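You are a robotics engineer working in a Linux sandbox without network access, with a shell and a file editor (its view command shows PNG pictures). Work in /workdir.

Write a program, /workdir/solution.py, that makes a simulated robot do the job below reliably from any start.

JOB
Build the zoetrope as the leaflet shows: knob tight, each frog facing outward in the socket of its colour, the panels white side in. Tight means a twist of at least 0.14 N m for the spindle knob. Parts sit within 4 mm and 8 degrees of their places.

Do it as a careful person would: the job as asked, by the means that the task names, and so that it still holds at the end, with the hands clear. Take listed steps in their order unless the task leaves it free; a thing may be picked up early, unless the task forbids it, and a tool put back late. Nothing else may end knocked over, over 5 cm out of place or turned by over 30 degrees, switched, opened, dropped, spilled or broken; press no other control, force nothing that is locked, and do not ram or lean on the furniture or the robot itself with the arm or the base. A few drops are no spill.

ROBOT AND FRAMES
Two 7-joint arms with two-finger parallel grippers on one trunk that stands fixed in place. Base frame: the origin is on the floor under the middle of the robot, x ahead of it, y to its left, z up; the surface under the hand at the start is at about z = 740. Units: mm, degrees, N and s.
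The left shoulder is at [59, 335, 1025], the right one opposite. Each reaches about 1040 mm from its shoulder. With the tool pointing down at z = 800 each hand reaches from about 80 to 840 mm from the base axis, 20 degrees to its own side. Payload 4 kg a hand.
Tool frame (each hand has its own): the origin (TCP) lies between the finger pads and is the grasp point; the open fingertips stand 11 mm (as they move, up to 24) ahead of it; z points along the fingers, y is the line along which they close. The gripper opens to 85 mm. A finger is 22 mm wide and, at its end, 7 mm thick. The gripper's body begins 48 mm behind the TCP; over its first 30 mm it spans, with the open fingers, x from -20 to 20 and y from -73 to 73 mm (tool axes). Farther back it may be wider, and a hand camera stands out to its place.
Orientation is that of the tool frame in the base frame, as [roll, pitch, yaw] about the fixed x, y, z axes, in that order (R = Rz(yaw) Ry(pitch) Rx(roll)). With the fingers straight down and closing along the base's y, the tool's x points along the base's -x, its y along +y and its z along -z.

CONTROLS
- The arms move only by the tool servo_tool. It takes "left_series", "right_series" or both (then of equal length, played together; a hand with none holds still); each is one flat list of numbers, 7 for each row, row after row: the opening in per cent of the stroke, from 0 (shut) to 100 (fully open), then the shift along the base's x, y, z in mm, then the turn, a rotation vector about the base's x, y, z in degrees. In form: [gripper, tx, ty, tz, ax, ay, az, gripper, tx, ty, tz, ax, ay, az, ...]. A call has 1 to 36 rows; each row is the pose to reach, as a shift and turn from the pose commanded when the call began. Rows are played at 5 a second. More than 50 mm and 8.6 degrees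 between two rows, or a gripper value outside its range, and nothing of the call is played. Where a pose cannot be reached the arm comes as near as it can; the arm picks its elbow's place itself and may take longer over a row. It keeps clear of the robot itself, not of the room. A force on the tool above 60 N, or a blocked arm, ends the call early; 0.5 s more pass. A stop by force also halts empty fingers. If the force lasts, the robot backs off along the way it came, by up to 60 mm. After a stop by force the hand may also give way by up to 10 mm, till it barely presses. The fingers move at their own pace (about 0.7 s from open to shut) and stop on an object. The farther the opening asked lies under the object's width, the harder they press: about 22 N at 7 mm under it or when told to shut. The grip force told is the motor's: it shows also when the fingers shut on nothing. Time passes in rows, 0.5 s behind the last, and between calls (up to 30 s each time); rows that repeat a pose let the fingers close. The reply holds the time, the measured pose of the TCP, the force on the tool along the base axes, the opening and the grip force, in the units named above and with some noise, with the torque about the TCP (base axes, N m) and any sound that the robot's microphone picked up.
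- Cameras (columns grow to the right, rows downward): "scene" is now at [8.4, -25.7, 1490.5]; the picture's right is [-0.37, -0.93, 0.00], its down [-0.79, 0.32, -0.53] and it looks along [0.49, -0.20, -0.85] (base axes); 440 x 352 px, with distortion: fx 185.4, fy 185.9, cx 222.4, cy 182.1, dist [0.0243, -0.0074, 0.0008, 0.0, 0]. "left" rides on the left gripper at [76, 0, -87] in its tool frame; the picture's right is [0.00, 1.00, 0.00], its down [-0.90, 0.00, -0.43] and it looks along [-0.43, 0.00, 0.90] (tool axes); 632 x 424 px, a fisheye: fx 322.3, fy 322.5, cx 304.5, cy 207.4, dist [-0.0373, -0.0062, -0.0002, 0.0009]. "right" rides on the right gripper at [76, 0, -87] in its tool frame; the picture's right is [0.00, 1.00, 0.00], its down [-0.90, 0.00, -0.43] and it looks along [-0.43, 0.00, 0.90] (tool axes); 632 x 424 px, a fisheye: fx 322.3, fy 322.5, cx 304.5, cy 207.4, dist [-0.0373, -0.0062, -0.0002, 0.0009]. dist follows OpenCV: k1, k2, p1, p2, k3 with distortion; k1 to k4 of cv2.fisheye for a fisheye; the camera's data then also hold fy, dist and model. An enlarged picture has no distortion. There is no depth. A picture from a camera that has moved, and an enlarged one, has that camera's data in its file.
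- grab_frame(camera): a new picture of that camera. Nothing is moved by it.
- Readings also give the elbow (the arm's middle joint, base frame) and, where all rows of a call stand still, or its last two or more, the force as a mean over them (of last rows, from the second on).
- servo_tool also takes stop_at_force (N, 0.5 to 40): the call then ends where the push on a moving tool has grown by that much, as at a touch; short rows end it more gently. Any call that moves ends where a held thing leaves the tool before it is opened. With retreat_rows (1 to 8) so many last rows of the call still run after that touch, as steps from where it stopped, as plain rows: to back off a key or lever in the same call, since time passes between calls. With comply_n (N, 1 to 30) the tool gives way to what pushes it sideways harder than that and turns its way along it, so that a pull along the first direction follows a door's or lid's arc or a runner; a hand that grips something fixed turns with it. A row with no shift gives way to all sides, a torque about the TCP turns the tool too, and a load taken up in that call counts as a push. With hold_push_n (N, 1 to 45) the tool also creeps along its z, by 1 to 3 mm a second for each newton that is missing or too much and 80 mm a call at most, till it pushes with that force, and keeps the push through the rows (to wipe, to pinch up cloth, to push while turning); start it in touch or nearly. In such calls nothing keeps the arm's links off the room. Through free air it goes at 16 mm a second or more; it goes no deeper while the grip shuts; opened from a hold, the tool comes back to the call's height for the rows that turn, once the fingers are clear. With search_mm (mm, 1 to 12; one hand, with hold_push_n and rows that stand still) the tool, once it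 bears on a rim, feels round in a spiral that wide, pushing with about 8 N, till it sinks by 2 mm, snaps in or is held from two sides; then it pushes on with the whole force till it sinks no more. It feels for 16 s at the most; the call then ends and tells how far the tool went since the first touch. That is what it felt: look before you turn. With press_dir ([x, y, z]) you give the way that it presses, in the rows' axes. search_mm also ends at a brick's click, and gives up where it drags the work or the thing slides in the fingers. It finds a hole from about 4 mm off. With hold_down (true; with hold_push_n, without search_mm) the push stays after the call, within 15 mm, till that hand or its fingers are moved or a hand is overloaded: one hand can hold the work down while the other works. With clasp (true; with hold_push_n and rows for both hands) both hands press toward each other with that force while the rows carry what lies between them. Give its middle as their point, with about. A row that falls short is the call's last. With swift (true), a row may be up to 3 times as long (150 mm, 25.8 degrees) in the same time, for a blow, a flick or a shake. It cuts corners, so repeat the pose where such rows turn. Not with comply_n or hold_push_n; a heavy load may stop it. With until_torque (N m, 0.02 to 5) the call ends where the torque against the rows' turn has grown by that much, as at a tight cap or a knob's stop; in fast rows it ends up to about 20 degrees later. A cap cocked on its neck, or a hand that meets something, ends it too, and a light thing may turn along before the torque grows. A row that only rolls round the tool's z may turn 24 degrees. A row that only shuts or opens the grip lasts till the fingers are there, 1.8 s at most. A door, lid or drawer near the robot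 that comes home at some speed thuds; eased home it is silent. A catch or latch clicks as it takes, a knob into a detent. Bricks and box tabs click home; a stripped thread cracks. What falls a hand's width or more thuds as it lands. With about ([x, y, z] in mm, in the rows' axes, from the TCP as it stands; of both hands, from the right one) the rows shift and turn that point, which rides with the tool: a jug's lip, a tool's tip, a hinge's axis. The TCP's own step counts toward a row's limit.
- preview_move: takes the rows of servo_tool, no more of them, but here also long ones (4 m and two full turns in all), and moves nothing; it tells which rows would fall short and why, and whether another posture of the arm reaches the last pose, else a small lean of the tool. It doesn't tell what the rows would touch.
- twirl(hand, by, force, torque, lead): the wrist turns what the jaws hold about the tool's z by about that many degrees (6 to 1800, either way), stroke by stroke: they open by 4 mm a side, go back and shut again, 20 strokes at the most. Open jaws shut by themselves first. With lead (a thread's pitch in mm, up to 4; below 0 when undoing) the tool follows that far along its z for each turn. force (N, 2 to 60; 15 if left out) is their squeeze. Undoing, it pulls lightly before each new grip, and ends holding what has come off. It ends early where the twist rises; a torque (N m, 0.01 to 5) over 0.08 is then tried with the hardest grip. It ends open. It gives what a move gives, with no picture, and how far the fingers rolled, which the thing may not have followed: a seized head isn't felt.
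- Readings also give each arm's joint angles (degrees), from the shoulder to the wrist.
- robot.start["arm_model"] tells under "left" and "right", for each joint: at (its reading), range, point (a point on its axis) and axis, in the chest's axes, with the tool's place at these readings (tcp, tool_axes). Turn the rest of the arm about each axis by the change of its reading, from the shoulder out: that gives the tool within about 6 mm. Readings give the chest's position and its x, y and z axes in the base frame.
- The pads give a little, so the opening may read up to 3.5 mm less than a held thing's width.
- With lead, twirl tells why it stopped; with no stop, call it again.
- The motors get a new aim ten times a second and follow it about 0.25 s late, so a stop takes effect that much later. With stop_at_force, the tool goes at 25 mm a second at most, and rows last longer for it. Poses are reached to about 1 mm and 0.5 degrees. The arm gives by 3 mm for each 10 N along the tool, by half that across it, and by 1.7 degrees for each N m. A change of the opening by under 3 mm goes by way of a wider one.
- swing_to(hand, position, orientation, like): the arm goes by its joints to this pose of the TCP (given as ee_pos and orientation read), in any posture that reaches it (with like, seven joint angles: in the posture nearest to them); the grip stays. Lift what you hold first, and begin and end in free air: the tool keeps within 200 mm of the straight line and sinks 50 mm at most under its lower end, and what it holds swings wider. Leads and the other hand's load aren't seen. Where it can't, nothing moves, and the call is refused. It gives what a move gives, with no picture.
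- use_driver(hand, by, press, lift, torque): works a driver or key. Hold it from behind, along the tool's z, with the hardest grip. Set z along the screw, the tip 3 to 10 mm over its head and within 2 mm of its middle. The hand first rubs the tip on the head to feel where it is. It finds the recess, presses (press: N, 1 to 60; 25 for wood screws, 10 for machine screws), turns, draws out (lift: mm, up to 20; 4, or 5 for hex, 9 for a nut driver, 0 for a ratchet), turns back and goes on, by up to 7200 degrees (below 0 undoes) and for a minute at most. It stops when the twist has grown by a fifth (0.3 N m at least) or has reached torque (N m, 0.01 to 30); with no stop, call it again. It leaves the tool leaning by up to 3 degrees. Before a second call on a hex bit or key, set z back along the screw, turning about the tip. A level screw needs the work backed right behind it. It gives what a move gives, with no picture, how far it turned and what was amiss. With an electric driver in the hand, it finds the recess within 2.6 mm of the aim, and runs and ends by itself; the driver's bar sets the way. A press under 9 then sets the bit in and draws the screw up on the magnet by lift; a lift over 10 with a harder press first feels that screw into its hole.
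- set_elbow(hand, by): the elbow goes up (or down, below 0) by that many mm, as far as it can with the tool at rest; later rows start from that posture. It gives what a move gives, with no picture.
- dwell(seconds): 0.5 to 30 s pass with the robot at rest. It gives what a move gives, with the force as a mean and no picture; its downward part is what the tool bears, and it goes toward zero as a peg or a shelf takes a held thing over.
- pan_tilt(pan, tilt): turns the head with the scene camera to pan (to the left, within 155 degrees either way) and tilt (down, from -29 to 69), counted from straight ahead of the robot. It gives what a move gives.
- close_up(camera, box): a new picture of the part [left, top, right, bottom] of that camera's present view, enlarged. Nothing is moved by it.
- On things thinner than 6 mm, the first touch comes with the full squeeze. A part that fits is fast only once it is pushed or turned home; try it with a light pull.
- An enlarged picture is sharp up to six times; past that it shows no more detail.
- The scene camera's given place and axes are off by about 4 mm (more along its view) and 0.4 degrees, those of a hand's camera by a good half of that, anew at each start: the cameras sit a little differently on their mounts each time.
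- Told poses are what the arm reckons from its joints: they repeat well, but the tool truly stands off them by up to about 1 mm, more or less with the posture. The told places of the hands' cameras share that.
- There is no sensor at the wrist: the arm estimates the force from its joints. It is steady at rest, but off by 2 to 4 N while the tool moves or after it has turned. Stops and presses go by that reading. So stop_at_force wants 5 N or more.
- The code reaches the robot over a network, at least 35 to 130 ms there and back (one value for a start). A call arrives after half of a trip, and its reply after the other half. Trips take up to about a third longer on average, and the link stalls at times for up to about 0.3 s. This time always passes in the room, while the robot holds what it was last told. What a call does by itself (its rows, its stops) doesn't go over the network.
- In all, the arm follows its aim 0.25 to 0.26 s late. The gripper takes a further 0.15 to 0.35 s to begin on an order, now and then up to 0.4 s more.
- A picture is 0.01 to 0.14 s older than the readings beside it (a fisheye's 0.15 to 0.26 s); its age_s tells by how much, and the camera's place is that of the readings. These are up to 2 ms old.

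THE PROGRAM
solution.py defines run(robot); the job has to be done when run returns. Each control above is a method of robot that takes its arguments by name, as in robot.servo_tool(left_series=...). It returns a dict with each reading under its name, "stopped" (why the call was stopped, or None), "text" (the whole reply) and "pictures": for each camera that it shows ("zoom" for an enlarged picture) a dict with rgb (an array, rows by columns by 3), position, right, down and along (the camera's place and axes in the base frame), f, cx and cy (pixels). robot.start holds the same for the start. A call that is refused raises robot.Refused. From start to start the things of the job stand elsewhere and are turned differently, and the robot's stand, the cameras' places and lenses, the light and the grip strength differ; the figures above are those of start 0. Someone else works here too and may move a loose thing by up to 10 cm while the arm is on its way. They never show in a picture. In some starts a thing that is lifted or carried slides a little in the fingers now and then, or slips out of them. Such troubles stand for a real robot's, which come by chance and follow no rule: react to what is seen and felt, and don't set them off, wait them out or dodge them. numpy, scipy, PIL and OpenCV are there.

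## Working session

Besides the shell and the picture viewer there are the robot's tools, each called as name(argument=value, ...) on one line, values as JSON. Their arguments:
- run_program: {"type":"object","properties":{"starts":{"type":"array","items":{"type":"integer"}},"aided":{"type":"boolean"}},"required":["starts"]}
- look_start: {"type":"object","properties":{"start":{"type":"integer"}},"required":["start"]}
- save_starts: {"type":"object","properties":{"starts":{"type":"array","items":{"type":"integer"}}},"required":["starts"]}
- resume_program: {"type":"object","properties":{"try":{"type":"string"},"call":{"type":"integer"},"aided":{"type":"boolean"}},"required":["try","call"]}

Start 0 reads:
time: 0.0
left_ee_pos: [507.0, 196.7, 1000.1]
left_orientation: [-180.0, 0.0, 180.0]
left_contact_force: [0.0, 0.0, 0.0]
left_torque: [0.0, 0.0, 0.0]
left_grip_width: 85.0
left_finger_force: 0.1
left_joint angles: [-7.9, 28.6, -38.6, 84.0, 18.1, 73.8, 147.6]
left_elbow: [255.0, 364.0, 1396.1]
right_ee_pos: [492.4, -230.7, 1037.1]
right_orientation: [-180.0, 0.1, 179.9]
right_contact_force: [0.0, 0.0, 0.0]
right_torque: [0.0, 0.0, 0.0]
right_grip_width: 85.0
right_finger_force: 0.0
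right_joint angles: [-25.8, 32.6, -65.5, 83.3, 29.6, 82.8, 140.2]
right_elbow: [255.2, -435.0, 1382.1]
chest position: [-0.1, 0.0, 1024.9]
chest axes: [[1.0, -0.0004, 0.0], [0.0004, 1.0, 0.0], [0.0, 0.0, 1.0]]
head pan, tilt: [-21.8, 58.2]
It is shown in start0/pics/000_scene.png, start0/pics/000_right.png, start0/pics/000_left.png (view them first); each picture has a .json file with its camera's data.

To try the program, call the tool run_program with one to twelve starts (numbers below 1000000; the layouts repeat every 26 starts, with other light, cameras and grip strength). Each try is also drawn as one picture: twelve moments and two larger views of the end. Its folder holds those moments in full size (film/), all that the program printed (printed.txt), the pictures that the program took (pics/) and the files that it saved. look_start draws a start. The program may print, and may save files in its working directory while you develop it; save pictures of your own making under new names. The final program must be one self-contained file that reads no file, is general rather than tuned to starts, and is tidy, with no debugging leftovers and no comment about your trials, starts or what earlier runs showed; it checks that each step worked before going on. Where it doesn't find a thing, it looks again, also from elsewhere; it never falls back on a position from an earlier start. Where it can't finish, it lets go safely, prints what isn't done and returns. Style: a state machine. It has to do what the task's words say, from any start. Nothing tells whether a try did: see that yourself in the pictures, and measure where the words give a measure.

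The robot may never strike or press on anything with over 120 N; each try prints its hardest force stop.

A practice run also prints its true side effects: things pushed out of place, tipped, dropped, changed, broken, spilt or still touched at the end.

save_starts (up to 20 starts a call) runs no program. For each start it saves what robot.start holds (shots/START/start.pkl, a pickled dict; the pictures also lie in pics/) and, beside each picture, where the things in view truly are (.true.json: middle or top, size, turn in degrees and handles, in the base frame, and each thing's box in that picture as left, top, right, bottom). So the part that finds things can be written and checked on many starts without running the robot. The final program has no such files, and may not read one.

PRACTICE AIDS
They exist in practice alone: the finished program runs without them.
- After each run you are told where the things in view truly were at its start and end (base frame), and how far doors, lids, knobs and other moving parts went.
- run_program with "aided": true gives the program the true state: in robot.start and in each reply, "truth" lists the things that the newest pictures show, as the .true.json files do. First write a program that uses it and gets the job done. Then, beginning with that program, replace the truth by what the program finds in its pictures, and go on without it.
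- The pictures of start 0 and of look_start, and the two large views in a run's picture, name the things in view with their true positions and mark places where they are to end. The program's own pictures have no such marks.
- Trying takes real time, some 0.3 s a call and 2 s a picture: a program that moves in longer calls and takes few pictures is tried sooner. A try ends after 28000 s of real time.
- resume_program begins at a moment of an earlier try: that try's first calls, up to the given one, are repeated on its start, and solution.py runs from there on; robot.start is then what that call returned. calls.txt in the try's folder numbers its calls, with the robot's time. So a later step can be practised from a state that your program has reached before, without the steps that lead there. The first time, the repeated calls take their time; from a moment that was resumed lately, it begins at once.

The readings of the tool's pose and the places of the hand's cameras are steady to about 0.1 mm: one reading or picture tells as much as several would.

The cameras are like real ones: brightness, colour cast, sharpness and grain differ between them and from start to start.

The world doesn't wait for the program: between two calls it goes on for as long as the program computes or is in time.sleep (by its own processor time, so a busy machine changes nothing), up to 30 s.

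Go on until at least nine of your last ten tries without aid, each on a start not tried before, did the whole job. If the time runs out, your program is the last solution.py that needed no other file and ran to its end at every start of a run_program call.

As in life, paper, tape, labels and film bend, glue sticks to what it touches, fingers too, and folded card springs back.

```bash
cd /workdir; ls -laR . | head -50; cat start0/pics/*.json; nproc; free -g; python3 -V
```

```text
.:
total 16
drwxr-xr-x  4 agent agent 4096 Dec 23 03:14 .
drwxr-xr-x 22 root  root  4096 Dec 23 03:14 ..
drwxr-xr-x  2 agent agent 4096 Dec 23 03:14 pics
drwxr-xr-x  3 agent agent 4096 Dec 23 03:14 start0

./pics:
total 8
drwxr-xr-x 2 agent agent 4096 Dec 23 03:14 .
drwxr-xr-x 4 agent agent 4096 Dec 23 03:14 ..

./start0:
total 12
drwxr-xr-x 3 agent agent 4096 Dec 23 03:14 .
drwxr-xr-x 4 agent agent 4096 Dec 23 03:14 ..
drwxr-xr-x 2 agent agent 4096 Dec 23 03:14 pics

./start0/pics:
total 1092
drwxr-xr-x 2 agent agent   4096 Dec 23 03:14 .
drwxr-xr-x 3 agent agent   4096 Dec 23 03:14 ..
-rw-r--r-- 1 agent agent    272 Jan  1  1970 000_left.json
-rw-r--r-- 1 agent agent 429968 Jan  1  1970 000_left.png
-rw-r--r-- 1 agent agent    274 Jan  1  1970 000_right.json
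-rw-r--r-- 1 agent agent 426755 Jan  1  1970 000_right.png
-rw-r--r-- 1 agent agent    270 Jan  1  1970 000_scene.json
-rw-r--r-- 1 agent agent 237434 Jan  1  1970 000_scene.png
{"position": [431.4, 196.5, 1087.0], "right": [0.0019, 1.0, -0.0001], "down": [0.9034, -0.0017, 0.4289], "along": [0.4289, -0.001, -0.9034], "f": 322.3, "cx": 304.5, "cy": 207.4, "fy": 322.5, "dist": [-0.0373, -0.0062, -0.0002, 0.0009], "model": "fisheye", "age_s": 0.229}{"position": [416.4, -231.0, 1124.5], "right": [0.0039, 1.0, -0.0002], "down": [0.9023, -0.0034, 0.4311], "along": [0.4311, -0.0018, -0.9023], "f": 322.3, "cx": 304.5, "cy": 207.4, "fy": 322.5, "dist": [-0.0373, -0.0062, -0.0002, 0.0009], "model": "fisheye", "age_s": 0.217}{"position": [8.4, -25.7, 1490.5], "right": [-0.3711, -0.9286, 0.0], "down": [-0.7889, 0.3153, -0.5274], "along": [0.4897, -0.1957, -0.8496], "f": 185.4, "cx": 222.4, "cy": 182.1, "fy": 185.9, "dist": [0.0243, -0.0074, 0.0008, 0.0, 0], "model": "radial", "age_s": 0.028}2
               total        used        free      shared  buff/cache   available
Mem:               3           0           3           0           0           3
Swap:              0           0           0
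Python 3.13.15
```

View /workdir/start0/pics/000_scene.png

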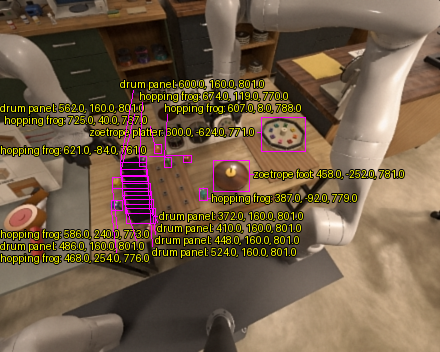

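View /workdir/start0/pics/000_right.png

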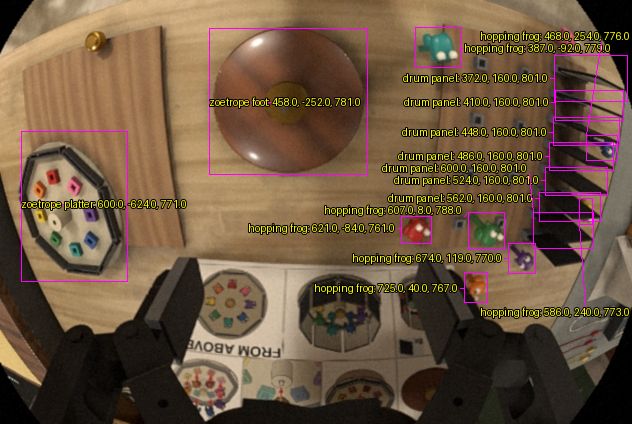

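View /workdir/start0/pics/000_left.png

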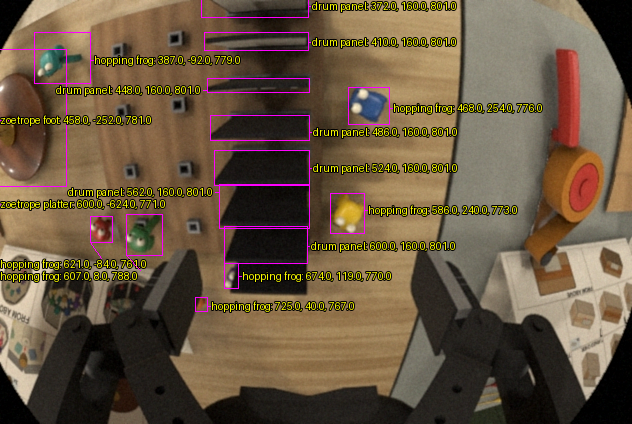

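save_starts(starts=[0,1,2,3,4,5,6,7,8,9,10,11,12])

```text
shots/0: start.pkl, pics/000_scene.true.json, pics/000_right.true.json, pics/000_left.true.json
shots/1: start.pkl, pics/000_scene.true.json, pics/000_right.true.json, pics/000_left.true.json
shots/2: start.pkl, pics/000_scene.true.json, pics/000_right.true.json, pics/000_left.true.json
shots/3: start.pkl, pics/000_scene.true.json, pics/000_right.true.json, pics/000_left.true.json
shots/4: start.pkl, pics/000_scene.true.json, pics/000_right.true.json, pics/000_left.true.json
shots/5: start.pkl, pics/000_scene.true.json, pics/000_right.true.json, pics/000_left.true.json
shots/6: start.pkl, pics/000_scene.true.json, pics/000_right.true.json, pics/000_left.true.json
shots/7: start.pkl, pics/000_scene.true.json, pics/000_right.true.json, pics/000_left.true.json
shots/8: start.pkl, pics/000_scene.true.json, pics/000_right.true.json, pics/000_left.true.json
shots/9: start.pkl, pics/000_scene.true.json, pics/000_right.true.json, pics/000_left.true.json
shots/10: start.pkl, pics/000_scene.true.json, pics/000_right.true.json, pics/000_left.true.json
shots/11: start.pkl, pics/000_scene.true.json, pics/000_right.true.json, pics/000_left.true.json
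shots/12: start.pkl, pics/000_scene.true.json, pics/000_right.true.json, pics/000_left.true.json
```

look_start(start=1)

```text
time: 0.0
left_ee_pos: [490.7, 232.4, 1020.6]
left_orientation: [-179.9, 0.0, 179.9]
left_contact_force: [0.0, 0.0, 0.0]
left_torque: [0.0, 0.0, 0.0]
left_grip_width: 85.3
left_finger_force: 0.1
left_joint angles: [-3.6, 21.4, -23.2, 86.7, 8.5, 73.6, 159.5]
left_elbow: [210.0, 344.9, 1417.9]
right_ee_pos: [447.7, -99.9, 1078.4]
right_orientation: [179.9, -0.1, -179.9]
right_contact_force: [0.0, 0.0, 0.0]
right_torque: [0.0, 0.0, 0.0]
right_grip_width: 85.3
right_finger_force: 0.2
right_joint angles: [16.5, 20.7, -20.9, 76.4, 7.1, 84.2, 143.1]
right_elbow: [201.9, -294.0, 1418.8]
chest position: [0.0, 0.1, 1024.7]
chest axes: [[1.0, -0.0004, 0.0], [0.0004, 1.0, 0.0], [0.0, 0.0, 1.0]]
head pan, tilt: [-8.7, 54.4]
pictures: runs/002_start1/pics/000_scene.png, runs/002_start1/pics/000_right.png, runs/002_start1/pics/000_left.png
```

save_starts(starts=[13,14,15,16,17,18,19,20,21,22,23,24,25])

```text
shots/13: start.pkl, pics/000_scene.true.json, pics/000_right.true.json, pics/000_left.true.json
shots/14: start.pkl, pics/000_scene.true.json, pics/000_right.true.json, pics/000_left.true.json
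shots/15: start.pkl, pics/000_scene.true.json, pics/000_right.true.json, pics/000_left.true.json
shots/16: start.pkl, pics/000_scene.true.json, pics/000_right.true.json, pics/000_left.true.json
shots/17: start.pkl, pics/000_scene.true.json, pics/000_right.true.json, pics/000_left.true.json
shots/18: start.pkl, pics/000_scene.true.json, pics/000_right.true.json, pics/000_left.true.json
shots/19: start.pkl, pics/000_scene.true.json, pics/000_right.true.json, pics/000_left.true.json
shots/20: start.pkl, pics/000_scene.true.json, pics/000_right.true.json, pics/000_left.true.json
shots/21: start.pkl, pics/000_scene.true.json, pics/000_right.true.json, pics/000_left.true.json
shots/22: start.pkl, pics/000_scene.true.json, pics/000_right.true.json, pics/000_left.true.json
shots/23: start.pkl, pics/000_scene.true.json, pics/000_right.true.json, pics/000_left.true.json
shots/24: start.pkl, pics/000_scene.true.json, pics/000_right.true.json, pics/000_left.true.json
shots/25: start.pkl, pics/000_scene.true.json, pics/000_right.true.json, pics/000_left.true.json
```

```bash
cd /workdir; ls shots/0 shots/0/pics; cat shots/0/pics/000_scene.true.json; echo; cat shots/0/pics/000_right.true.json; python3 -c "
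import pickle
d=pickle.load(open('shots/0/start.pkl','rb'))
for k,v in d.items():
    if k!='pictures': print(k,repr(v))
for k,v in d['pictures'].items(): print(k,{a:(b if a!='rgb' else b.shape) for a,b in v.items()})
"
```

```text
shots/0:
pics
start.pkl

shots/0/pics:
000_left.json
000_left.png
000_left.true.json
000_right.json
000_right.png
000_right.true.json
000_scene.json
000_scene.png
000_scene.true.json
{"time_s": 0.0, "things": [{"name": "zoetrope foot", "centre": [458.0, -252.0, 781.0], "size": [176.0, 176.0, 82.0], "yaw": 45.0, "tilt": 0, "foot_top_z": [740.0, 822.0], "box": [213, 160, 249, 191]}, {"name": "zoetrope platter", "centre": [600.0, -624.0, 771.0], "size": [238.0, 238.0, 40.0], "yaw": -88.0, "tilt": 0, "foot_top_z": [751.0, 791.0], "box": [261, 117, 305, 151]}, {"name": "hopping frog", "centre": [621.0, -84.0, 761.0], "size": [29.0, 33.0, 43.0], "yaw": -121.0, "tilt": 0, "foot_top_z": [740.0, 783.0], "box": [183, 155, 191, 162]}, {"name": "drum panel", "centre": [372.0, 160.0, 801.0], "size": [76.0, 4.0, 100.0], "yaw": -90.0, "tilt": 0, "foot_top_z": [751.0, 851.0], "box": [126, 208, 155, 223]}, {"name": "hopping frog", "centre": [725.0, 40.0, 767.0], "size": [29.0, 32.0, 53.0], "yaw": 9.0, "tilt": 0, "foot_top_z": [740.0, 793.0], "box": [154, 144, 161, 153]}, {"name": "drum panel", "centre": [410.0, 160.0, 801.0], "size": [76.0, 4.0, 100.0], "yaw": -90.0, "tilt": 0, "foot_top_z": [751.0, 851.0], "box": [125, 199, 153, 213]}, {"name": "hopping frog", "centre": [586.0, 240.0, 773.0], "size": [29.0, 32.0, 65.0], "yaw": 55.0, "tilt": 0, "foot_top_z": [740.0, 805.0], "box": [112, 177, 122, 188]}, {"name": "drum panel", "centre": [448.0, 160.0, 801.0], "size": [76.0, 4.0, 100.0], "yaw": -90.0, "tilt": 0, "foot_top_z": [751.0, 851.0], "box": [124, 191, 151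, 204]}, {"name": "hopping frog", "centre": [607.0, 8.0, 788.0], "size": [29.0, 32.0, 75.0], "yaw": -109.0, "tilt": 0, "foot_top_z": [751.0, 826.0], "box": [164, 157, 171, 167]}, {"name": "drum panel", "centre": [486.0, 160.0, 801.0], "size": [76.0, 4.0, 100.0], "yaw": -90.0, "tilt": 0, "foot_top_z": [751.0, 851.0], "box": [122, 183, 150, 195]}, {"name": "hopping frog", "centre": [387.0, -92.0, 779.0], "size": [29.0, 33.0, 79.0], "yaw": 103.0, "tilt": 0, "foot_top_z": [740.0, 819.0], "box": [199, 188, 207, 200]}, {"name": "drum panel", "centre": [524.0, 160.0, 801.0], "size": [76.0, 4.0, 100.0], "yaw": -90.0, "tilt": 0, "foot_top_z": [751.0, 851.0], "box": [122, 176, 148, 188]}, {"name": "hopping frog", "centre": [468.0, 254.0, 776.0], "size": [29.0, 34.0, 72.0], "yaw": -22.0, "tilt": 0, "foot_top_z": [740.0, 812.0], "box": [111, 200, 122, 210]}, {"name": "drum panel", "centre": [562.0, 160.0, 801.0], "size": [76.0, 4.0, 100.0], "yaw": -90.0, "tilt": 0, "foot_top_z": [751.0, 851.0], "box": [121, 169, 147, 181]}, {"name": "hopping frog", "centre": [674.0, 119.0, 770.0], "size": [29.0, 35.0, 60.0], "yaw": -30.0, "tilt": 0, "foot_top_z": [740.0, 800.0], "box": [139, 156, 146, 166]}, {"name": "drum panel", "centre": [600.0, 160.0, 801.0], "size": [76.0, 4.0, 100.0], "yaw": -90.0, "tilt": 0, "foot_top_z": [751.0, 851.0], "box": [120, 162, 146, 175]}]}
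{"time_s": 0.0, "things": [{"name": "zoetrope foot", "centre": [458.0, -252.0, 781.0], "size": [176.0, 176.0, 82.0], "yaw": 45.0, "tilt": 0, "foot_top_z": [740.0, 822.0], "box": [209, 28, 367, 174]}, {"name": "zoetrope platter", "centre": [600.0, -624.0, 771.0], "size": [238.0, 238.0, 40.0], "yaw": -88.0, "tilt": 0, "foot_top_z": [751.0, 791.0], "box": [21, 131, 127, 281]}, {"name": "hopping frog", "centre": [621.0, -84.0, 761.0], "size": [29.0, 33.0, 43.0], "yaw": -121.0, "tilt": 0, "foot_top_z": [740.0, 783.0], "box": [401, 216, 431, 243]}, {"name": "drum panel", "centre": [372.0, 160.0, 801.0], "size": [76.0, 4.0, 100.0], "yaw": -90.0, "tilt": 0, "foot_top_z": [751.0, 851.0], "box": [554, 55, 627, 101]}, {"name": "hopping frog", "centre": [725.0, 40.0, 767.0], "size": [29.0, 32.0, 53.0], "yaw": 9.0, "tilt": 0, "foot_top_z": [740.0, 793.0], "box": [464, 272, 487, 302]}, {"name": "drum panel", "centre": [410.0, 160.0, 801.0], "size": [76.0, 4.0, 100.0], "yaw": -90.0, "tilt": 0, "foot_top_z": [751.0, 851.0], "box": [555, 90, 623, 120]}, {"name": "hopping frog", "centre": [586.0, 240.0, 773.0], "size": [29.0, 32.0, 65.0], "yaw": 55.0, "tilt": 0, "foot_top_z": [740.0, 805.0], "box": [579, 198, 592, 224]}, {"name": "drum panel", "centre": [448.0, 160.0, 801.0], "size": [76.0, 4.0, 100.0], "yaw": -90.0, "tilt": 0, "foot_top_z": [751.0, 851.0], "box": [553, 117, 619, 145]}, {"name": "hopping frog", "centre": [607.0, 8.0, 788.0], "size": [29.0, 32.0, 75.0], "yaw": -109.0, "tilt": 0, "foot_top_z": [751.0, 826.0], "box": [468, 212, 504, 249]}, {"name": "drum panel", "centre": [486.0, 160.0, 801.0], "size": [76.0, 4.0, 100.0], "yaw": -90.0, "tilt": 0, "foot_top_z": [751.0, 851.0], "box": [549, 142, 613, 170]}, {"name": "hopping frog", "centre": [387.0, -92.0, 779.0], "size": [29.0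, 33.0, 79.0], "yaw": 103.0, "tilt": 0, "foot_top_z": [740.0, 819.0], "box": [415, 27, 460, 67]}, {"name": "drum panel", "centre": [524.0, 160.0, 801.0], "size": [76.0, 4.0, 100.0], "yaw": -90.0, "tilt": 0, "foot_top_z": [751.0, 851.0], "box": [545, 167, 607, 195]}, {"name": "hopping frog", "centre": [468.0, 254.0, 776.0], "size": [29.0, 34.0, 72.0], "yaw": -22.0, "tilt": 0, "foot_top_z": [740.0, 812.0], "box": [586, 135, 617, 160]}, {"name": "drum panel", "centre": [562.0, 160.0, 801.0], "size": [76.0, 4.0, 100.0], "yaw": -90.0, "tilt": 0, "foot_top_z": [751.0, 851.0], "box": [539, 192, 600, 221]}, {"name": "hopping frog", "centre": [674.0, 119.0, 770.0], "size": [29.0, 35.0, 60.0], "yaw": -30.0, "tilt": 0, "foot_top_z": [740.0, 800.0], "box": [508, 243, 535, 273]}, {"name": "drum panel", "centre": [600.0, 160.0, 801.0], "size": [76.0, 4.0, 100.0], "yaw": -90.0, "tilt": 0, "foot_top_z": [751.0, 851.0], "box": [533, 212, 593, 248]}]}stopped None
text 'time: 0.0\nleft_ee_pos: [507.0, 196.7, 1000.1]\nleft_orientation: [-180.0, 0.0, 180.0]\nleft_contact_force: [0.0, 0.0, 0.0]\nleft_torque: [0.0, 0.0, 0.0]\nleft_grip_width: 85.0\nleft_finger_force: 0.1\nleft_joint angles: [-7.9, 28.6, -38.6, 84.0, 18.1, 73.8, 147.6]\nleft_elbow: [255.0, 364.0, 1396.1]\nright_ee_pos: [492.4, -230.7, 1037.1]\nright_orientation: [-180.0, 0.1, 179.9]\nright_contact_force: [0.0, 0.0, 0.0]\nright_torque: [0.0, 0.0, 0.0]\nright_grip_width: 85.0\nright_finger_force: 0.0\nright_joint angles: [-25.8, 32.6, -65.5, 83.3, 29.6, 82.8, 140.2]\nright_elbow: [255.2, -435.0, 1382.1]\nchest position: [-0.1, 0.0, 1024.9]\nchest axes: [[1.0, -0.0004, 0.0], [0.0004, 1.0, 0.0], [0.0, 0.0, 1.0]]\nhead pan, tilt: [-21.8, 58.2]'
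time 0.0
left_ee_pos [507.0, 196.7, 1000.1]
left_orientation [-180.0, 0.0, 180.0]
left_contact_force [0.0, 0.0, 0.0]
left_torque [0.0, 0.0, 0.0]
left_grip_width 85.0
left_finger_force 0.1
left_joint angles [-7.9, 28.6, -38.6, 84.0, 18.1, 73.8, 147.6]
left_elbow [255.0, 364.0, 1396.1]
right_ee_pos [492.4, -230.7, 1037.1]
right_orientation [-180.0, 0.1, 179.9]
right_contact_force [0.0, 0.0, 0.0]
right_torque [0.0, 0.0, 0.0]
right_grip_width 85.0
right_finger_force 0.0
right_joint angles [-25.8, 32.6, -65.5, 83.3, 29.6, 82.8, 140.2]
right_elbow [255.2, -435.0, 1382.1]
chest position [-0.1, 0.0, 1024.9]
chest axes [[1.0, -0.0004, 0.0], [0.0004, 1.0, 0.0], [0.0, 0.0, 1.0]]
head pan, tilt [-21.8, 58.2]
arm_model {'left': {'at': [-7.93, 28.61, -38.62, 84.0, 18.15, 73.77, 147.64], 'range': [[-175.0, 175.0], [-126.0, 126.0], [-175.0, 175.0], [2.0, 145.0], [-175.0, 175.0], [-117.0, 117.0], [-175.0, 175.0]], 'point': [[60.0, 330.0, -128.4], [59.3, 335.3, 0.0], [158.2, 355.5, 184.7], [255.2, 364.0, 371.3], [421.4, 251.5, 314.8], [507.2, 196.9, 285.1], [507.0, 196.9, 117.6]], 'axis': [[0.0, 0.0, -1.0], [-0.138, 0.9904, 0.0], [0.4743, 0.0661, 0.8779], [0.4349, 0.8494, -0.2989], [0.8108, -0.5138, -0.2804], [0.5353, 0.8447, 0.0001], [-0.0007, 0.0006, -1.0]], 'slides': [False, False, False, False, False, False, False], 'tcp': [506.9, 197.0, -24.4], 'tool_axes': [[-1.0, 0.0, 0.0007], [0.0, 1.0, 0.0006], [-0.0007, 0.0006, -1.0]]}, 'right': {'at': [-25.84, 32.58, -65.46, 83.33, 29.63, 82.77, 140.15], 'range': [[-175.0, 175.0], [-126.0, 126.0], [-175.0, 175.0], [2.0, 145.0], [-175.0, 175.0], [-117.0, 117.0], [-175.0, 175.0]], 'point': [[60.0, -330.0, -128.4], [57.7, -334.8, 0.0], [156.9, -390.0, 177.3], [255.6, -434.8, 357.7], [411.3, -298.1, 334.9], [492.1, -230.7, 321.7], [492.2, -230.5, 154.2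]], 'axis': [[0.0, 0.0, 1.0], [0.4358, 0.9, 0.0], [-0.4847, 0.2347, -0.8426], [-0.5088, 0.7079, 0.4899], [-0.7629, -0.6344, 0.1243], [-0.6395, 0.7688, -0.0009], [-0.0018, -0.0004, 1.0]], 'slides': [False, False, False, False, False, False, False], 'tcp': [492.5, -230.5, 12.2], 'tool_axes': [[-1.0, 0.0017, -0.0018], [0.0017, 1.0, 0.0004], [0.0018, 0.0004, -1.0]]}}
scene {'position': array([   8.4,  -25.7, 1490.5]), 'right': array([-0.3711, -0.9286,  0.    ]), 'down': array([-0.7889,  0.3153, -0.5274]), 'along': array([ 0.4897, -0.1957, -0.8496]), 'f': 185.4, 'cx': 222.4, 'cy': 182.1, 'fy': 185.9, 'dist': array([ 0.0243, -0.0074,  0.0008,  0.    ,  0.    ]), 'model': 'radial', 'age_s': 0.028, 'rgb': (352, 440, 3)}
right {'position': array([ 416.4, -231. , 1124.5]), 'right': array([ 3.9e-03,  1.0e+00, -2.0e-04]), 'down': array([ 0.9023, -0.0034,  0.4311]), 'along': array([ 0.4311, -0.0018, -0.9023]), 'f': 322.3, 'cx': 304.5, 'cy': 207.4, 'fy': 322.5, 'dist': array([-0.0373, -0.0062, -0.0002,  0.0009]), 'model': 'fisheye', 'age_s': 0.217, 'rgb': (424, 632, 3)}
left {'position': array([ 431.4,  196.5, 1087. ]), 'right': array([ 1.9e-03,  1.0e+00, -1.0e-04]), 'down': array([ 0.9034, -0.0017,  0.4289]), 'along': array([ 0.4289, -0.001 , -0.9034]), 'f': 322.3, 'cx': 304.5, 'cy': 207.4, 'fy': 322.5, 'dist': array([-0.0373, -0.0062, -0.0002,  0.0009]), 'model': 'fisheye', 'age_s': 0.229, 'rgb': (424, 632, 3)}
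```

View /workdir/runs/002_start1/pics/000_scene.png

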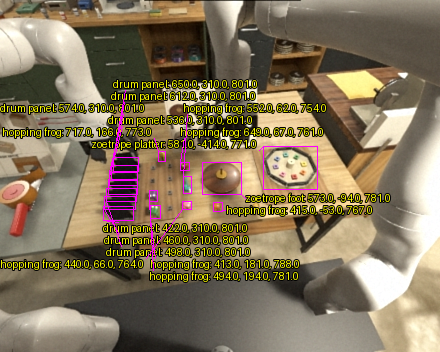

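View /workdir/runs/002_start1/pics/000_right.png

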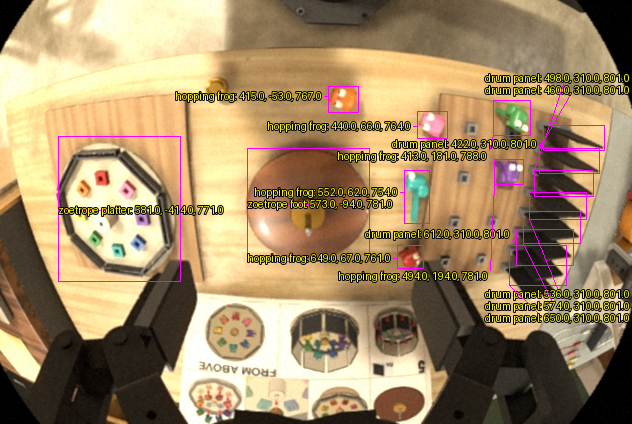

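View /workdir/runs/002_start1/pics/000_left.png

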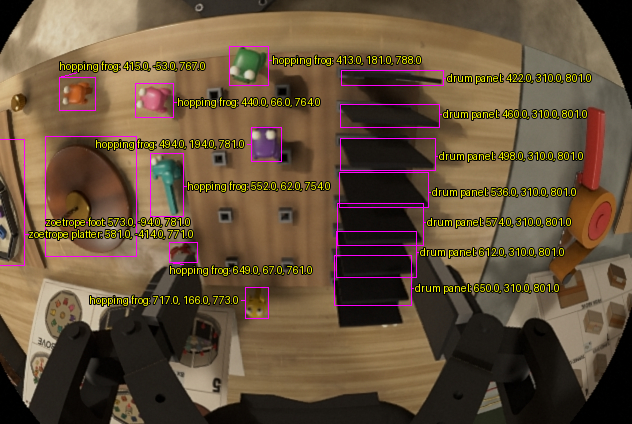

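```bash
cd /workdir; mkdir -p tools; cat > tools/truth.py <<'E'
import json,glob,sys,pickle
def truth(s):
    T={}
    for c in ['scene','right','left']:
        for t in json.load(open(f'/workdir/shots/{s}/pics/000_{c}.true.json'))['things']:
            T[(t['name'],tuple(t.get('centre',t.get('top',[]))))]=t
    return [T[k] for k in sorted(T)]
if __name__=='__main__':
  for s in range(26):
    d=pickle.load(open(f'/workdir/shots/{s}/start.pkl','rb'))
    print('==',s,d['left_ee_pos'],d['right_ee_pos'],d['head pan, tilt'],d['chest position'])
    T=truth(s)
    P=[t for t in T if t['name']=='drum panel']
    print('  panels',len(P),P[0]['centre'],P[-1]['centre'],[int(p['yaw']) for p in P])
    for t in T:
        if t['name'] not in('drum panel','hopping frog'): print('  ',t['name'],t['centre'],t['size'],t['yaw'],t['tilt'],{k:v for k,v in t.items() if k not in('name','centre','size','yaw','tilt','box')})
    print('  frogs',' | '.join('%d,%d z%d-%d y%d t%d'%(*t['centre'][:2],*t['foot_top_z'],t['yaw'],t['tilt']) for t in T if t['name']=='hopping frog'))
E
python3 tools/truth.py
```

```text
== 0 [507.0, 196.7, 1000.1] [492.4, -230.7, 1037.1] [-21.8, 58.2] [-0.1, 0.0, 1024.9]
  panels 7 [372.0, 160.0, 801.0] [600.0, 160.0, 801.0] [-90, -90, -90, -90, -90, -90, -90]
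   zoetrope foot [458.0, -252.0, 781.0] [176.0, 176.0, 82.0] 45.0 0 {'foot_top_z': [740.0, 822.0]}
   zoetrope platter [600.0, -624.0, 771.0] [238.0, 238.0, 40.0] -88.0 0 {'foot_top_z': [751.0, 791.0]}
  frogs 387,-92 z740-819 y103 t0 | 468,254 z740-812 y-22 t0 | 586,240 z740-805 y55 t0 | 607,8 z751-826 y-109 t0 | 621,-84 z740-783 y-121 t0 | 674,119 z740-800 y-30 t0 | 725,40 z740-793 y9 t0
== 1 [490.7, 232.4, 1020.6] [447.7, -99.9, 1078.4] [-8.7, 54.4] [0.0, 0.1, 1024.7]
  panels 7 [422.0, 310.0, 801.0] [650.0, 310.0, 801.0] [-90, -90, -90, -90, -90, -90, -90]
   zoetrope foot [573.0, -94.0, 781.0] [176.0, 176.0, 82.0] 103.0 0 {'foot_top_z': [740.0, 822.0]}
   zoetrope platter [581.0, -414.0, 771.0] [238.0, 238.0, 40.0] -92.0 0 {'foot_top_z': [751.0, 791.0]}
  frogs 413,181 z751-826 y71 t0 | 415,-53 z740-793 y-16 t0 | 440,66 z740-788 y-20 t0 | 494,194 z751-811 y-90 t0 | 552,62 z736-771 y-105 t92 | 649,67 z740-783 y-148 t0 | 717,166 z740-805 y-94 t0
== 2 [511.8, 181.8, 1015.0] [428.1, -168.3, 1058.5] [-13.1, 61.4] [0.0, -0.1, 1024.7]
  panels 7 [272.0, 260.0, 801.0] [500.0, 260.0, 801.0] [-90, -90, -90, -90, -90, -90, -90]
   zoetrope foot [436.0, -139.0, 781.0] [176.0, 176.0, 82.0] -178.0 0 {'foot_top_z': [740.0, 822.0]}
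   zoetrope platter [463.0, -534.0, 771.0] [238.0, 238.0, 40.0] -1.0 0 {'foot_top_z': [751.0, 791.0]}
  frogs 227,127 z740-793 y59 t0 | 380,354 z740-819 y1 t0 | 390,176 z751-823 y-86 t0 | 412,46 z751-826 y-138 t0 | 531,8 z740-783 y48 t0 | 546,90 z751-811 y-147 t0 | 633,198 z740-805 y-116 t0
== 3 [507.0, 301.4, 999.0] [520.2, -155.1, 1003.2] [-13.8, 55.3] [-0.1, -0.0, 1024.9]
  panels 7 [422.0, 260.0, 801.0] [650.0, 260.0, 801.0] [-90, -90, -90, -90, -90, -90, -90]
   zoetrope foot [578.0, -166.0, 781.0] [176.0, 176.0, 82.0] 17.0 0 {'foot_top_z': [740.0, 822.0]}
   zoetrope platter [629.0, -551.0, 771.0] [238.0, 238.0, 40.0] -99.0 0 {'foot_top_z': [751.0, 791.0]}
  frogs 369,212 z740-812 y-121 t0 | 495,67 z751-811 y-153 t0 | 496,334 z740-805 y120 t0 | 540,-5 z740-783 y-4 t0 | 622,132 z751-826 y80 t0 | 727,220 z740-819 y122 t0 | 736,326 z740-793 y162 t0
== 4 [499.1, 380.1, 1034.9] [375.9, -20.2, 1039.8] [-1.3, 54.3] [0.0, -0.0, 1024.7]
  panels 7 [422.0, 360.0, 801.0] [650.0, 360.0, 801.0] [-90, -90, -90, -90, -90, -90, -90]
   zoetrope foot [576.0, -28.0, 781.0] [176.0, 176.0, 82.0] 98.0 0 {'foot_top_z': [740.0, 822.0]}
   zoetrope platter [592.0, -386.0, 771.0] [238.0, 238.0, 40.0] 87.0 0 {'foot_top_z': [751.0, 791.0]}
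  frogs 369,124 z740-800 y-161 t0 | 385,333 z740-812 y79 t0 | 426,-133 z740-819 y131 t0 | 427,5 z740-805 y-10 t0 | 561,275 z751-826 y177 t0 | 571,458 z740-793 y-65 t0 | 783,363 z740-783 y27 t0
== 5 [534.9, 279.6, 1011.5] [516.7, -167.0, 1000.0] [-24.4, 59.5] [0.1, 0.2, 1024.8]
  panels 7 [322.0, 160.0, 801.0] [550.0, 160.0, 801.0] [-90, -90, -90, -90, -90, -90, -90]
   zoetrope foot [505.0, -233.0, 781.0] [176.0, 176.0, 82.0] -85.0 0 {'foot_top_z': [740.0, 822.0]}
   zoetrope platter [554.0, -658.0, 771.0] [238.0, 238.0, 40.0] -20.0 0 {'foot_top_z': [751.0, 791.0]}
  frogs 276,-179 z740-815 y-72 t0 | 285,64 z740-819 y-85 t0 | 306,251 z740-812 y111 t0 | 356,-344 z740-800 y120 t0 | 395,238 z740-793 y40 t0 | 548,-121 z730-783 y-64 t157 | 646,19 z740-805 y-76 t0
== 6 [438.9, 448.1, 1086.1] [375.7, -15.7, 1021.7] [-1.4, 55.8] [-0.0, 0.0, 1025.0]
  panels 7 [372.0, 360.0, 801.0] [600.0, 360.0, 801.0] [-90, -90, -90, -90, -90, -90, -90]
   zoetrope foot [514.0, -35.0, 781.0] [176.0, 176.0, 82.0] 150.0 0 {'foot_top_z': [740.0, 822.0]}
   zoetrope platter [592.0, -419.0, 771.0] [238.0, 238.0, 40.0] 161.0 0 {'foot_top_z': [751.0, 791.0]}
  frogs 325,440 z740-815 y114 t0 | 336,30 z740-800 y37 t0 | 430,177 z751-794 y-47 t0 | 446,125 z740-805 y88 t0 | 506,253 z751-823 y-158 t0 | 650,184 z751-804 y-65 t0 | 731,312 z740-819 y40 t0
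== 7 [486.0, 243.7, 1052.8] [514.6, -174.6, 1031.9] [-17.6, 62.2] [-0.1, 0.2, 1024.8]
  panels 7 [272.0, 248.0, 801.0] [499.0, 256.0, 801.0] [-88, -88, -88, -88, -88, -88, -88]
   zoetrope foot [462.0, -122.0, 781.0] [176.0, 176.0, 82.0] -93.0 0 {'foot_top_z': [740.0, 822.0]}
   zoetrope platter [371.0, -534.0, 771.0] [238.0, 238.0, 40.0] 24.0 0 {'foot_top_z': [751.0, 791.0]}
  frogs 239,-86 z740-800 y-142 t0 | 240,95 z740-815 y70 t0 | 296,-56 z740-812 y104 t0 | 450,47 z751-804 y12 t0 | 507,21 z740-805 y-120 t0 | 623,302 z740-819 y171 t0 | 633,129 z740-783 y-109 t0
== 8 [500.2, 211.3, 1019.9] [508.1, -285.9, 1038.8] [-17.0, 61.6] [-0.1, -0.1, 1024.7]
  panels 7 [351.0, 189.0, 801.0] [579.0, 177.0, 801.0] [-93, -93, -93, -93, -93, -93, -93]
   zoetrope foot [406.0, -210.0, 781.0] [176.0, 176.0, 82.0] -66.0 0 {'foot_top_z': [740.0, 822.0]}
   zoetrope platter [495.0, -567.0, 771.0] [238.0, 238.0, 40.0] -104.0 0 {'foot_top_z': [751.0, 791.0]}
  frogs 310,65 z740-815 y-27 t0 | 365,35 z751-823 y-50 t0 | 478,89 z751-811 y6 t0 | 552,284 z740-783 y87 t0 | 630,-192 z740-805 y58 t0 | 640,-94 z740-793 y-5 t0 | 687,148 z740-819 y126 t0
== 9 [476.8, 262.3, 1041.2] [446.6, -107.9, 1059.9] [-11.2, 58.5] [-0.1, -0.1, 1024.7]
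  panels 7 [361.0, 299.0, 801.0] [589.0, 298.0, 801.0] [-90, -90, -90, -90, -90, -90, -90]
   zoetrope foot [478.0, -93.0, 781.0] [176.0, 176.0, 82.0] -38.0 0 {'foot_top_z': [740.0, 822.0]}
   zoetrope platter [484.0, -496.0, 771.0] [238.0, 238.0, 40.0] 145.0 0 {'foot_top_z': [751.0, 791.0]}
  frogs 330,394 z740-815 y172 t0 | 533,150 z751-811 y69 t0 | 553,83 z751-830 y93 t0 | 588,177 z751-804 y122 t0 | 637,-23 z740-812 y-85 t0 | 652,30 z740-805 y101 t0 | 709,345 z740-783 y-111 t0
== 10 [439.3, 135.8, 1044.3] [531.0, -258.3, 1006.3] [-28.8, 66.7] [0.1, 0.2, 1024.8]
  panels 7 [322.0, 160.0, 801.0] [550.0, 160.0, 801.0] [-90, -90, -90, -90, -90, -90, -90]
   zoetrope foot [441.0, -246.0, 781.0] [176.0, 176.0, 82.0] 88.0 0 {'foot_top_z': [740.0, 822.0]}
   zoetrope platter [484.0, -642.0, 771.0] [238.0, 238.0, 40.0] 63.0 0 {'foot_top_z': [751.0, 791.0]}
  frogs 309,-202 z740-819 y-179 t0 | 329,-25 z751-823 y151 t0 | 339,248 z740-793 y-58 t0 | 358,47 z751-811 y7 t0 | 436,-109 z740-815 y-139 t0 | 503,237 z740-805 y-77 t0 | 562,-76 z740-783 y-113 t0
== 11 [519.1, 160.5, 998.2] [480.1, -254.4, 1052.5] [-22.4, 55.3] [-0.1, 0.1, 1024.9]
  panels 7 [372.0, 210.0, 801.0] [600.0, 210.0, 801.0] [-90, -90, -90, -90, -90, -90, -90]
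   zoetrope foot [500.0, -222.0, 781.0] [176.0, 176.0, 82.0] -176.0 0 {'foot_top_z': [740.0, 822.0]}
   zoetrope platter [516.0, -572.0, 771.0] [238.0, 238.0, 40.0] -160.0 0 {'foot_top_z': [751.0, 791.0]}
  frogs 323,41 z740-805 y-53 t0 | 358,-28 z740-812 y16 t0 | 369,-241 z740-800 y69 t0 | 539,-31 z740-815 y-35 t0 | 603,86 z751-804 y127 t0 | 649,-113 z740-783 y91 t0 | 684,241 z740-819 y-118 t0
== 12 [473.6, 452.6, 1042.2] [375.8, -16.1, 987.1] [-13.1, 46.0] [-0.0, 0.0, 1024.7]
  panels 7 [422.0, 310.0, 801.0] [650.0, 310.0, 801.0] [-90, -90, -90, -90, -90, -90, -90]
   zoetrope foot [585.0, -85.0, 781.0] [176.0, 176.0, 82.0] -106.0 0 {'foot_top_z': [740.0, 822.0]}
   zoetrope platter [532.0, -429.0, 771.0] [238.0, 238.0, 40.0] 59.0 0 {'foot_top_z': [751.0, 791.0]}
  frogs 431,50 z740-805 y-96 t0 | 449,403 z740-793 y60 t0 | 546,80 z740-819 y-174 t0 | 560,407 z740-812 y125 t0 | 726,183 z740-800 y99 t0 | 731,273 z740-815 y-116 t0 | 735,364 z740-783 y32 t0
== 13 [451.5, 446.3, 1085.4] [376.0, 2.9, 1032.9] [2.0, 53.8] [0.0, -0.1, 1025.0]
  panels 7 [422.0, 360.0, 801.0] [650.0, 360.0, 801.0] [-90, -90, -90, -90, -90, -90, -90]
   zoetrope foot [562.0, -22.0, 781.0] [176.0, 176.0, 82.0] -85.0 0 {'foot_top_z': [740.0, 822.0]}
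   zoetrope platter [583.0, -345.0, 771.0] [238.0, 238.0, 40.0] -90.0 0 {'foot_top_z': [751.0, 791.0]}
  frogs 372,424 z740-815 y107 t0 | 394,81 z740-800 y-106 t0 | 430,-20 z740-819 y118 t0 | 461,160 z751-794 y-179 t0 | 607,115 z740-812 y-147 t0 | 682,-152 z740-805 y79 t0 | 722,403 z740-793 y-178 t0
== 14 [482.4, 249.7, 1078.2] [442.8, -123.6, 1077.2] [-10.7, 54.9] [-0.1, 0.1, 1024.6]
  panels 7 [378.0, 323.0, 801.0] [606.0, 319.0, 801.0] [-91, -91, -91, -91, -91, -91, -91]
   zoetrope foot [544.0, -105.0, 781.0] [176.0, 176.0, 82.0] -163.0 0 {'foot_top_z': [740.0, 822.0]}
   zoetrope platter [458.0, -462.0, 771.0] [238.0, 238.0, 40.0] 162.0 0 {'foot_top_z': [751.0, 791.0]}
  frogs 321,-25 z740-793 y-37 t0 | 338,297 z740-815 y-99 t0 | 382,-215 z740-800 y99 t0 | 472,241 z751-830 y123 t0 | 636,143 z751-823 y-28 t0 | 723,265 z740-783 y-79 t0 | 725,323 z740-805 y-104 t0
== 15 [498.8, 215.3, 1022.2] [558.9, -283.9, 983.8] [-20.8, 60.7] [0.1, -0.1, 1024.9]
  panels 7 [422.0, 160.0, 801.0] [650.0, 160.0, 801.0] [-90, -90, -90, -90, -90, -90, -90]
   zoetrope foot [591.0, -201.0, 781.0] [176.0, 176.0, 82.0] -54.0 0 {'foot_top_z': [740.0, 822.0]}
   zoetrope platter [534.0, -654.0, 771.0] [238.0, 238.0, 40.0] -99.0 0 {'foot_top_z': [751.0, 791.0]}
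  frogs 392,-54 z740-800 y144 t0 | 405,-308 z740-819 y32 t0 | 428,-176 z740-815 y-64 t0 | 487,256 z740-812 y-168 t0 | 509,88 z751-816 y124 t0 | 717,56 z740-793 y-135 t0 | 774,84 z740-783 y-147 t0
== 16 [449.5, 98.5, 1092.0] [450.1, -304.6, 1068.9] [-30.1, 62.9] [0.1, 0.1, 1024.9]
  panels 7 [272.0, 160.0, 801.0] [500.0, 160.0, 801.0] [-90, -90, -90, -90, -90, -90, -90]
   zoetrope foot [331.0, -235.0, 781.0] [176.0, 176.0, 82.0] -165.0 0 {'foot_top_z': [740.0, 822.0]}
   zoetrope platter [356.0, -657.0, 771.0] [238.0, 238.0, 40.0] -68.0 0 {'foot_top_z': [751.0, 791.0]}
  frogs 256,40 z751-826 y-15 t0 | 312,-81 z740-793 y161 t0 | 461,256 z740-783 y75 t0 | 494,38 z751-823 y61 t0 | 511,-122 z740-800 y157 t0 | 579,75 z740-819 y128 t0 | 580,208 z740-805 y32 t0
== 17 [474.3, 265.3, 1015.9] [437.3, -142.1, 1085.8] [-3.2, 59.8] [-0.1, 0.1, 1024.9]
  panels 7 [322.0, 310.0, 801.0] [550.0, 310.0, 801.0] [-90, -90, -90, -90, -90, -90, -90]
   zoetrope foot [367.0, -98.0, 781.0] [176.0, 176.0, 82.0] -178.0 0 {'foot_top_z': [740.0, 822.0]}
   zoetrope platter [434.0, -348.0, 771.0] [238.0, 238.0, 40.0] 176.0 0 {'foot_top_z': [751.0, 791.0]}
  frogs 274,122 z740-819 y120 t0 | 319,217 z751-816 y42 t0 | 448,56 z740-800 y51 t0 | 465,181 z751-804 y176 t0 | 532,73 z740-815 y-78 t0 | 626,186 z740-783 y-40 t0 | 654,339 z740-812 y111 t0
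== 18 [490.0, 235.5, 1063.3] [532.1, -111.6, 1001.7] [-10.9, 49.0] [-0.0, 0.0, 1024.7]
  panels 7 [370.0, 317.0, 801.0] [598.0, 317.0, 801.0] [-90, -90, -90, -90, -90, -90, -90]
   zoetrope foot [500.0, -118.0, 781.0] [176.0, 176.0, 82.0] -13.0 0 {'foot_top_z': [740.0, 822.0]}
   zoetrope platter [432.0, -441.0, 771.0] [238.0, 238.0, 40.0] -155.0 0 {'foot_top_z': [751.0, 791.0]}
  frogs 328,-4 z740-783 y-26 t0 | 338,116 z740-815 y54 t0 | 349,392 z740-819 y142 t0 | 549,-7 z732-790 y73 t111 | 613,26 z740-793 y74 t0 | 646,-65 z740-800 y-56 t0 | 671,184 z740-805 y-65 t0
== 19 [442.3, 315.1, 1065.4] [452.0, -84.6, 1029.9] [-9.1, 60.7] [-0.1, 0.2, 1024.7]
  panels 7 [305.0, 325.0, 801.0] [533.0, 333.0, 801.0] [-88, -88, -88, -88, -88, -88, -88]
   zoetrope foot [470.0, -88.0, 781.0] [176.0, 176.0, 82.0] 180.0 0 {'foot_top_z': [740.0, 822.0]}
   zoetrope platter [461.0, -513.0, 771.0] [238.0, 238.0, 40.0] -92.0 0 {'foot_top_z': [751.0, 791.0]}
  frogs 290,224 z751-804 y17 t0 | 298,-155 z740-819 y-75 t0 | 302,47 z740-800 y167 t0 | 358,57 z740-783 y-93 t0 | 454,54 z740-815 y-114 t0 | 467,402 z740-805 y-84 t0 | 503,114 z751-823 y-31 t0
== 20 [486.5, 242.5, 1069.7] [513.7, -177.6, 1040.7] [-16.6, 65.7] [-0.0, 0.2, 1024.9]
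  panels 7 [251.0, 297.0, 801.0] [479.0, 300.0, 801.0] [-89, -89, -89, -89, -89, -89, -89]
   zoetrope foot [428.0, -110.0, 781.0] [176.0, 176.0, 82.0] -113.0 0 {'foot_top_z': [740.0, 822.0]}
   zoetrope platter [375.0, -506.0, 771.0] [238.0, 238.0, 40.0] -162.0 0 {'foot_top_z': [751.0, 791.0]}
  frogs 211,313 z740-783 y-15 t0 | 221,-62 z740-793 y-74 t0 | 249,177 z751-811 y71 t0 | 258,3 z740-815 y146 t0 | 386,94 z751-816 y-128 t0 | 436,176 z751-823 y-14 t0 | 601,299 z740-819 y27 t0
== 21 [487.3, 241.7, 996.4] [441.6, -128.1, 1063.2] [-23.6, 67.8] [0.1, 0.0, 1024.8]
  panels 7 [272.0, 260.0, 801.0] [500.0, 260.0, 801.0] [-90, -90, -90, -90, -90, -90, -90]
   zoetrope foot [445.0, -146.0, 781.0] [176.0, 176.0, 82.0] 163.0 0 {'foot_top_z': [740.0, 822.0]}
   zoetrope platter [373.0, -499.0, 771.0] [238.0, 238.0, 40.0] -157.0 0 {'foot_top_z': [751.0, 791.0]}
  frogs 225,53 z740-783 y54 t0 | 259,177 z751-826 y-104 t0 | 287,13 z740-812 y-117 t0 | 294,-177 z740-819 y-38 t0 | 433,12 z740-800 y131 t0 | 520,5 z740-793 y101 t0 | 618,292 z740-805 y-17 t0
== 22 [485.8, 244.5, 1066.8] [425.9, -174.8, 1076.1] [-11.6, 63.0] [-0.2, -0.0, 1024.6]
  panels 7 [372.0, 310.0, 801.0] [600.0, 310.0, 801.0] [-90, -90, -90, -90, -90, -90, -90]
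   zoetrope foot [553.0, -114.0, 781.0] [176.0, 176.0, 82.0] -88.0 0 {'foot_top_z': [740.0, 822.0]}
   zoetrope platter [427.0, -450.0, 771.0] [238.0, 238.0, 40.0] 115.0 0 {'foot_top_z': [751.0, 791.0]}
  frogs 327,328 z740-800 y-62 t0 | 341,145 z740-783 y-40 t0 | 403,43 z740-819 y-89 t0 | 594,100 z751-826 y-35 t0 | 652,28 z740-793 y-167 t0 | 723,337 z740-812 y91 t0 | 727,201 z740-805 y105 t0
== 23 [455.2, 297.9, 1064.0] [432.0, -158.1, 1093.0] [-13.1, 64.4] [0.2, 0.0, 1024.8]
  panels 7 [276.0, 275.0, 801.0] [504.0, 275.0, 801.0] [-90, -90, -90, -90, -90, -90, -90]
   zoetrope foot [402.0, -150.0, 781.0] [176.0, 176.0, 82.0] -1.0 0 {'foot_top_z': [740.0, 822.0]}
   zoetrope platter [437.0, -526.0, 771.0] [238.0, 238.0, 40.0] -88.0 0 {'foot_top_z': [751.0, 791.0]}
  frogs 255,83 z751-804 y69 t0 | 277,-130 z740-819 y70 t0 | 374,-57 z737-778 y-105 t97 | 412,348 z740-800 y151 t0 | 416,-5 z740-783 y175 t0 | 612,293 z740-815 y-175 t0 | 616,164 z740-812 y-148 t0
== 24 [373.5, 44.8, 1042.8] [462.8, -423.4, 1019.5] [-24.0, 59.5] [-0.0, -0.1, 1024.8]
  panels 7 [322.0, 160.0, 801.0] [550.0, 160.0, 801.0] [-90, -90, -90, -90, -90, -90, -90]
   zoetrope foot [515.0, -255.0, 781.0] [176.0, 176.0, 82.0] -94.0 0 {'foot_top_z': [740.0, 822.0]}
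   zoetrope platter [395.0, -567.0, 771.0] [238.0, 238.0, 40.0] 120.0 0 {'foot_top_z': [751.0, 791.0]}
  frogs 317,256 z740-812 y-98 t0 | 327,-348 z728-776 y-169 t78 | 330,-223 z739-773 y-169 t93 | 334,-183 z727-779 y144 t74 | 348,-301 z736-780 y0 t99 | 548,-88 z740-783 y-2 t0 | 661,125 z740-805 y-54 t0
== 25 [497.4, 402.9, 985.4] [375.2, 24.1, 1091.7] [-3.3, 56.7] [0.1, -0.0, 1024.8]
  panels 7 [372.0, 360.0, 801.0] [600.0, 360.0, 801.0] [-90, -90, -90, -90, -90, -90, -90]
   zoetrope foot [438.0, -50.0, 781.0] [176.0, 176.0, 82.0] 8.0 0 {'foot_top_z': [740.0, 822.0]}
   zoetrope platter [554.0, -458.0, 771.0] [238.0, 238.0, 40.0] -4.0 0 {'foot_top_z': [751.0, 791.0]}
  frogs 330,120 z740-805 y25 t0 | 379,440 z740-793 y-6 t0 | 521,141 z751-794 y-14 t0 | 525,221 z751-823 y25 t0 | 583,102 z740-800 y-137 t0 | 629,-67 z740-819 y31 t0 | 690,280 z740-815 y75 t0
```

```bash
cd /workdir; python3 -c "
from PIL import Image
for name,ss in (('a',[0,1,2,3,4,5]),):
    W=Image.new('RGB',(632*2+440,424*3))
    for i,s in enumerate(ss[:3]):
        W.paste(Image.open(f'shots/{s}/pics/000_right.png'),(0,424*i))
        W.paste(Image.open(f'shots/{s}/pics/000_left.png'),(632,424*i))
        W.paste(Image.open(f'shots/{s}/pics/000_scene.png'),(1264,424*i))
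    W.save('pics/m_'+name+'.png')
"
cat > solution.py <<'E'
import numpy as np
def run(robot):
    r=robot.start
    p=np.array(r['right_ee_pos'])
    def mv(hand,d):
        n=int(np.ceil(np.linalg.norm(d)/45))+1
        rows=[]
        for i in range(1,n+1): rows+=[100,*(np.array(d)*i/n),0,0,0]
        return robot.servo_tool(**{hand+'_series':[float(x) for x in rows]})
    r=mv('right',np.array([780,-130,950])-p)
    print(r['text'],r.keys(),r['pictures'].keys())
    r=robot.grab_frame(camera='right')
    print(r['text'],r.keys(),r['pictures'].keys())
    for box in ([130,0,480,260],[150,0,330,130],[300,0,480,130],[150,100,330,230],[300,100,480,230]):
        r=robot.close_up(camera='right',box=box)
        print(r['text'],{k:(v if k!='rgb' else v.shape) for k,v in r['pictures']['zoom'].items()})
    r=mv('right',np.array([581-780+40,-414+130,0]))
    r=robot.grab_frame(camera='right')
    r=robot.close_up(camera='right',box=[130,0,480,260])
    r=robot.close_up(camera='scene',box=[90,110,330,260])
    r=robot.close_up(camera='scene',box=[90,140,200,230])
    r=robot.close_up(camera='scene',box=[190,140,330,230])
E
```

```text
(no output)
```

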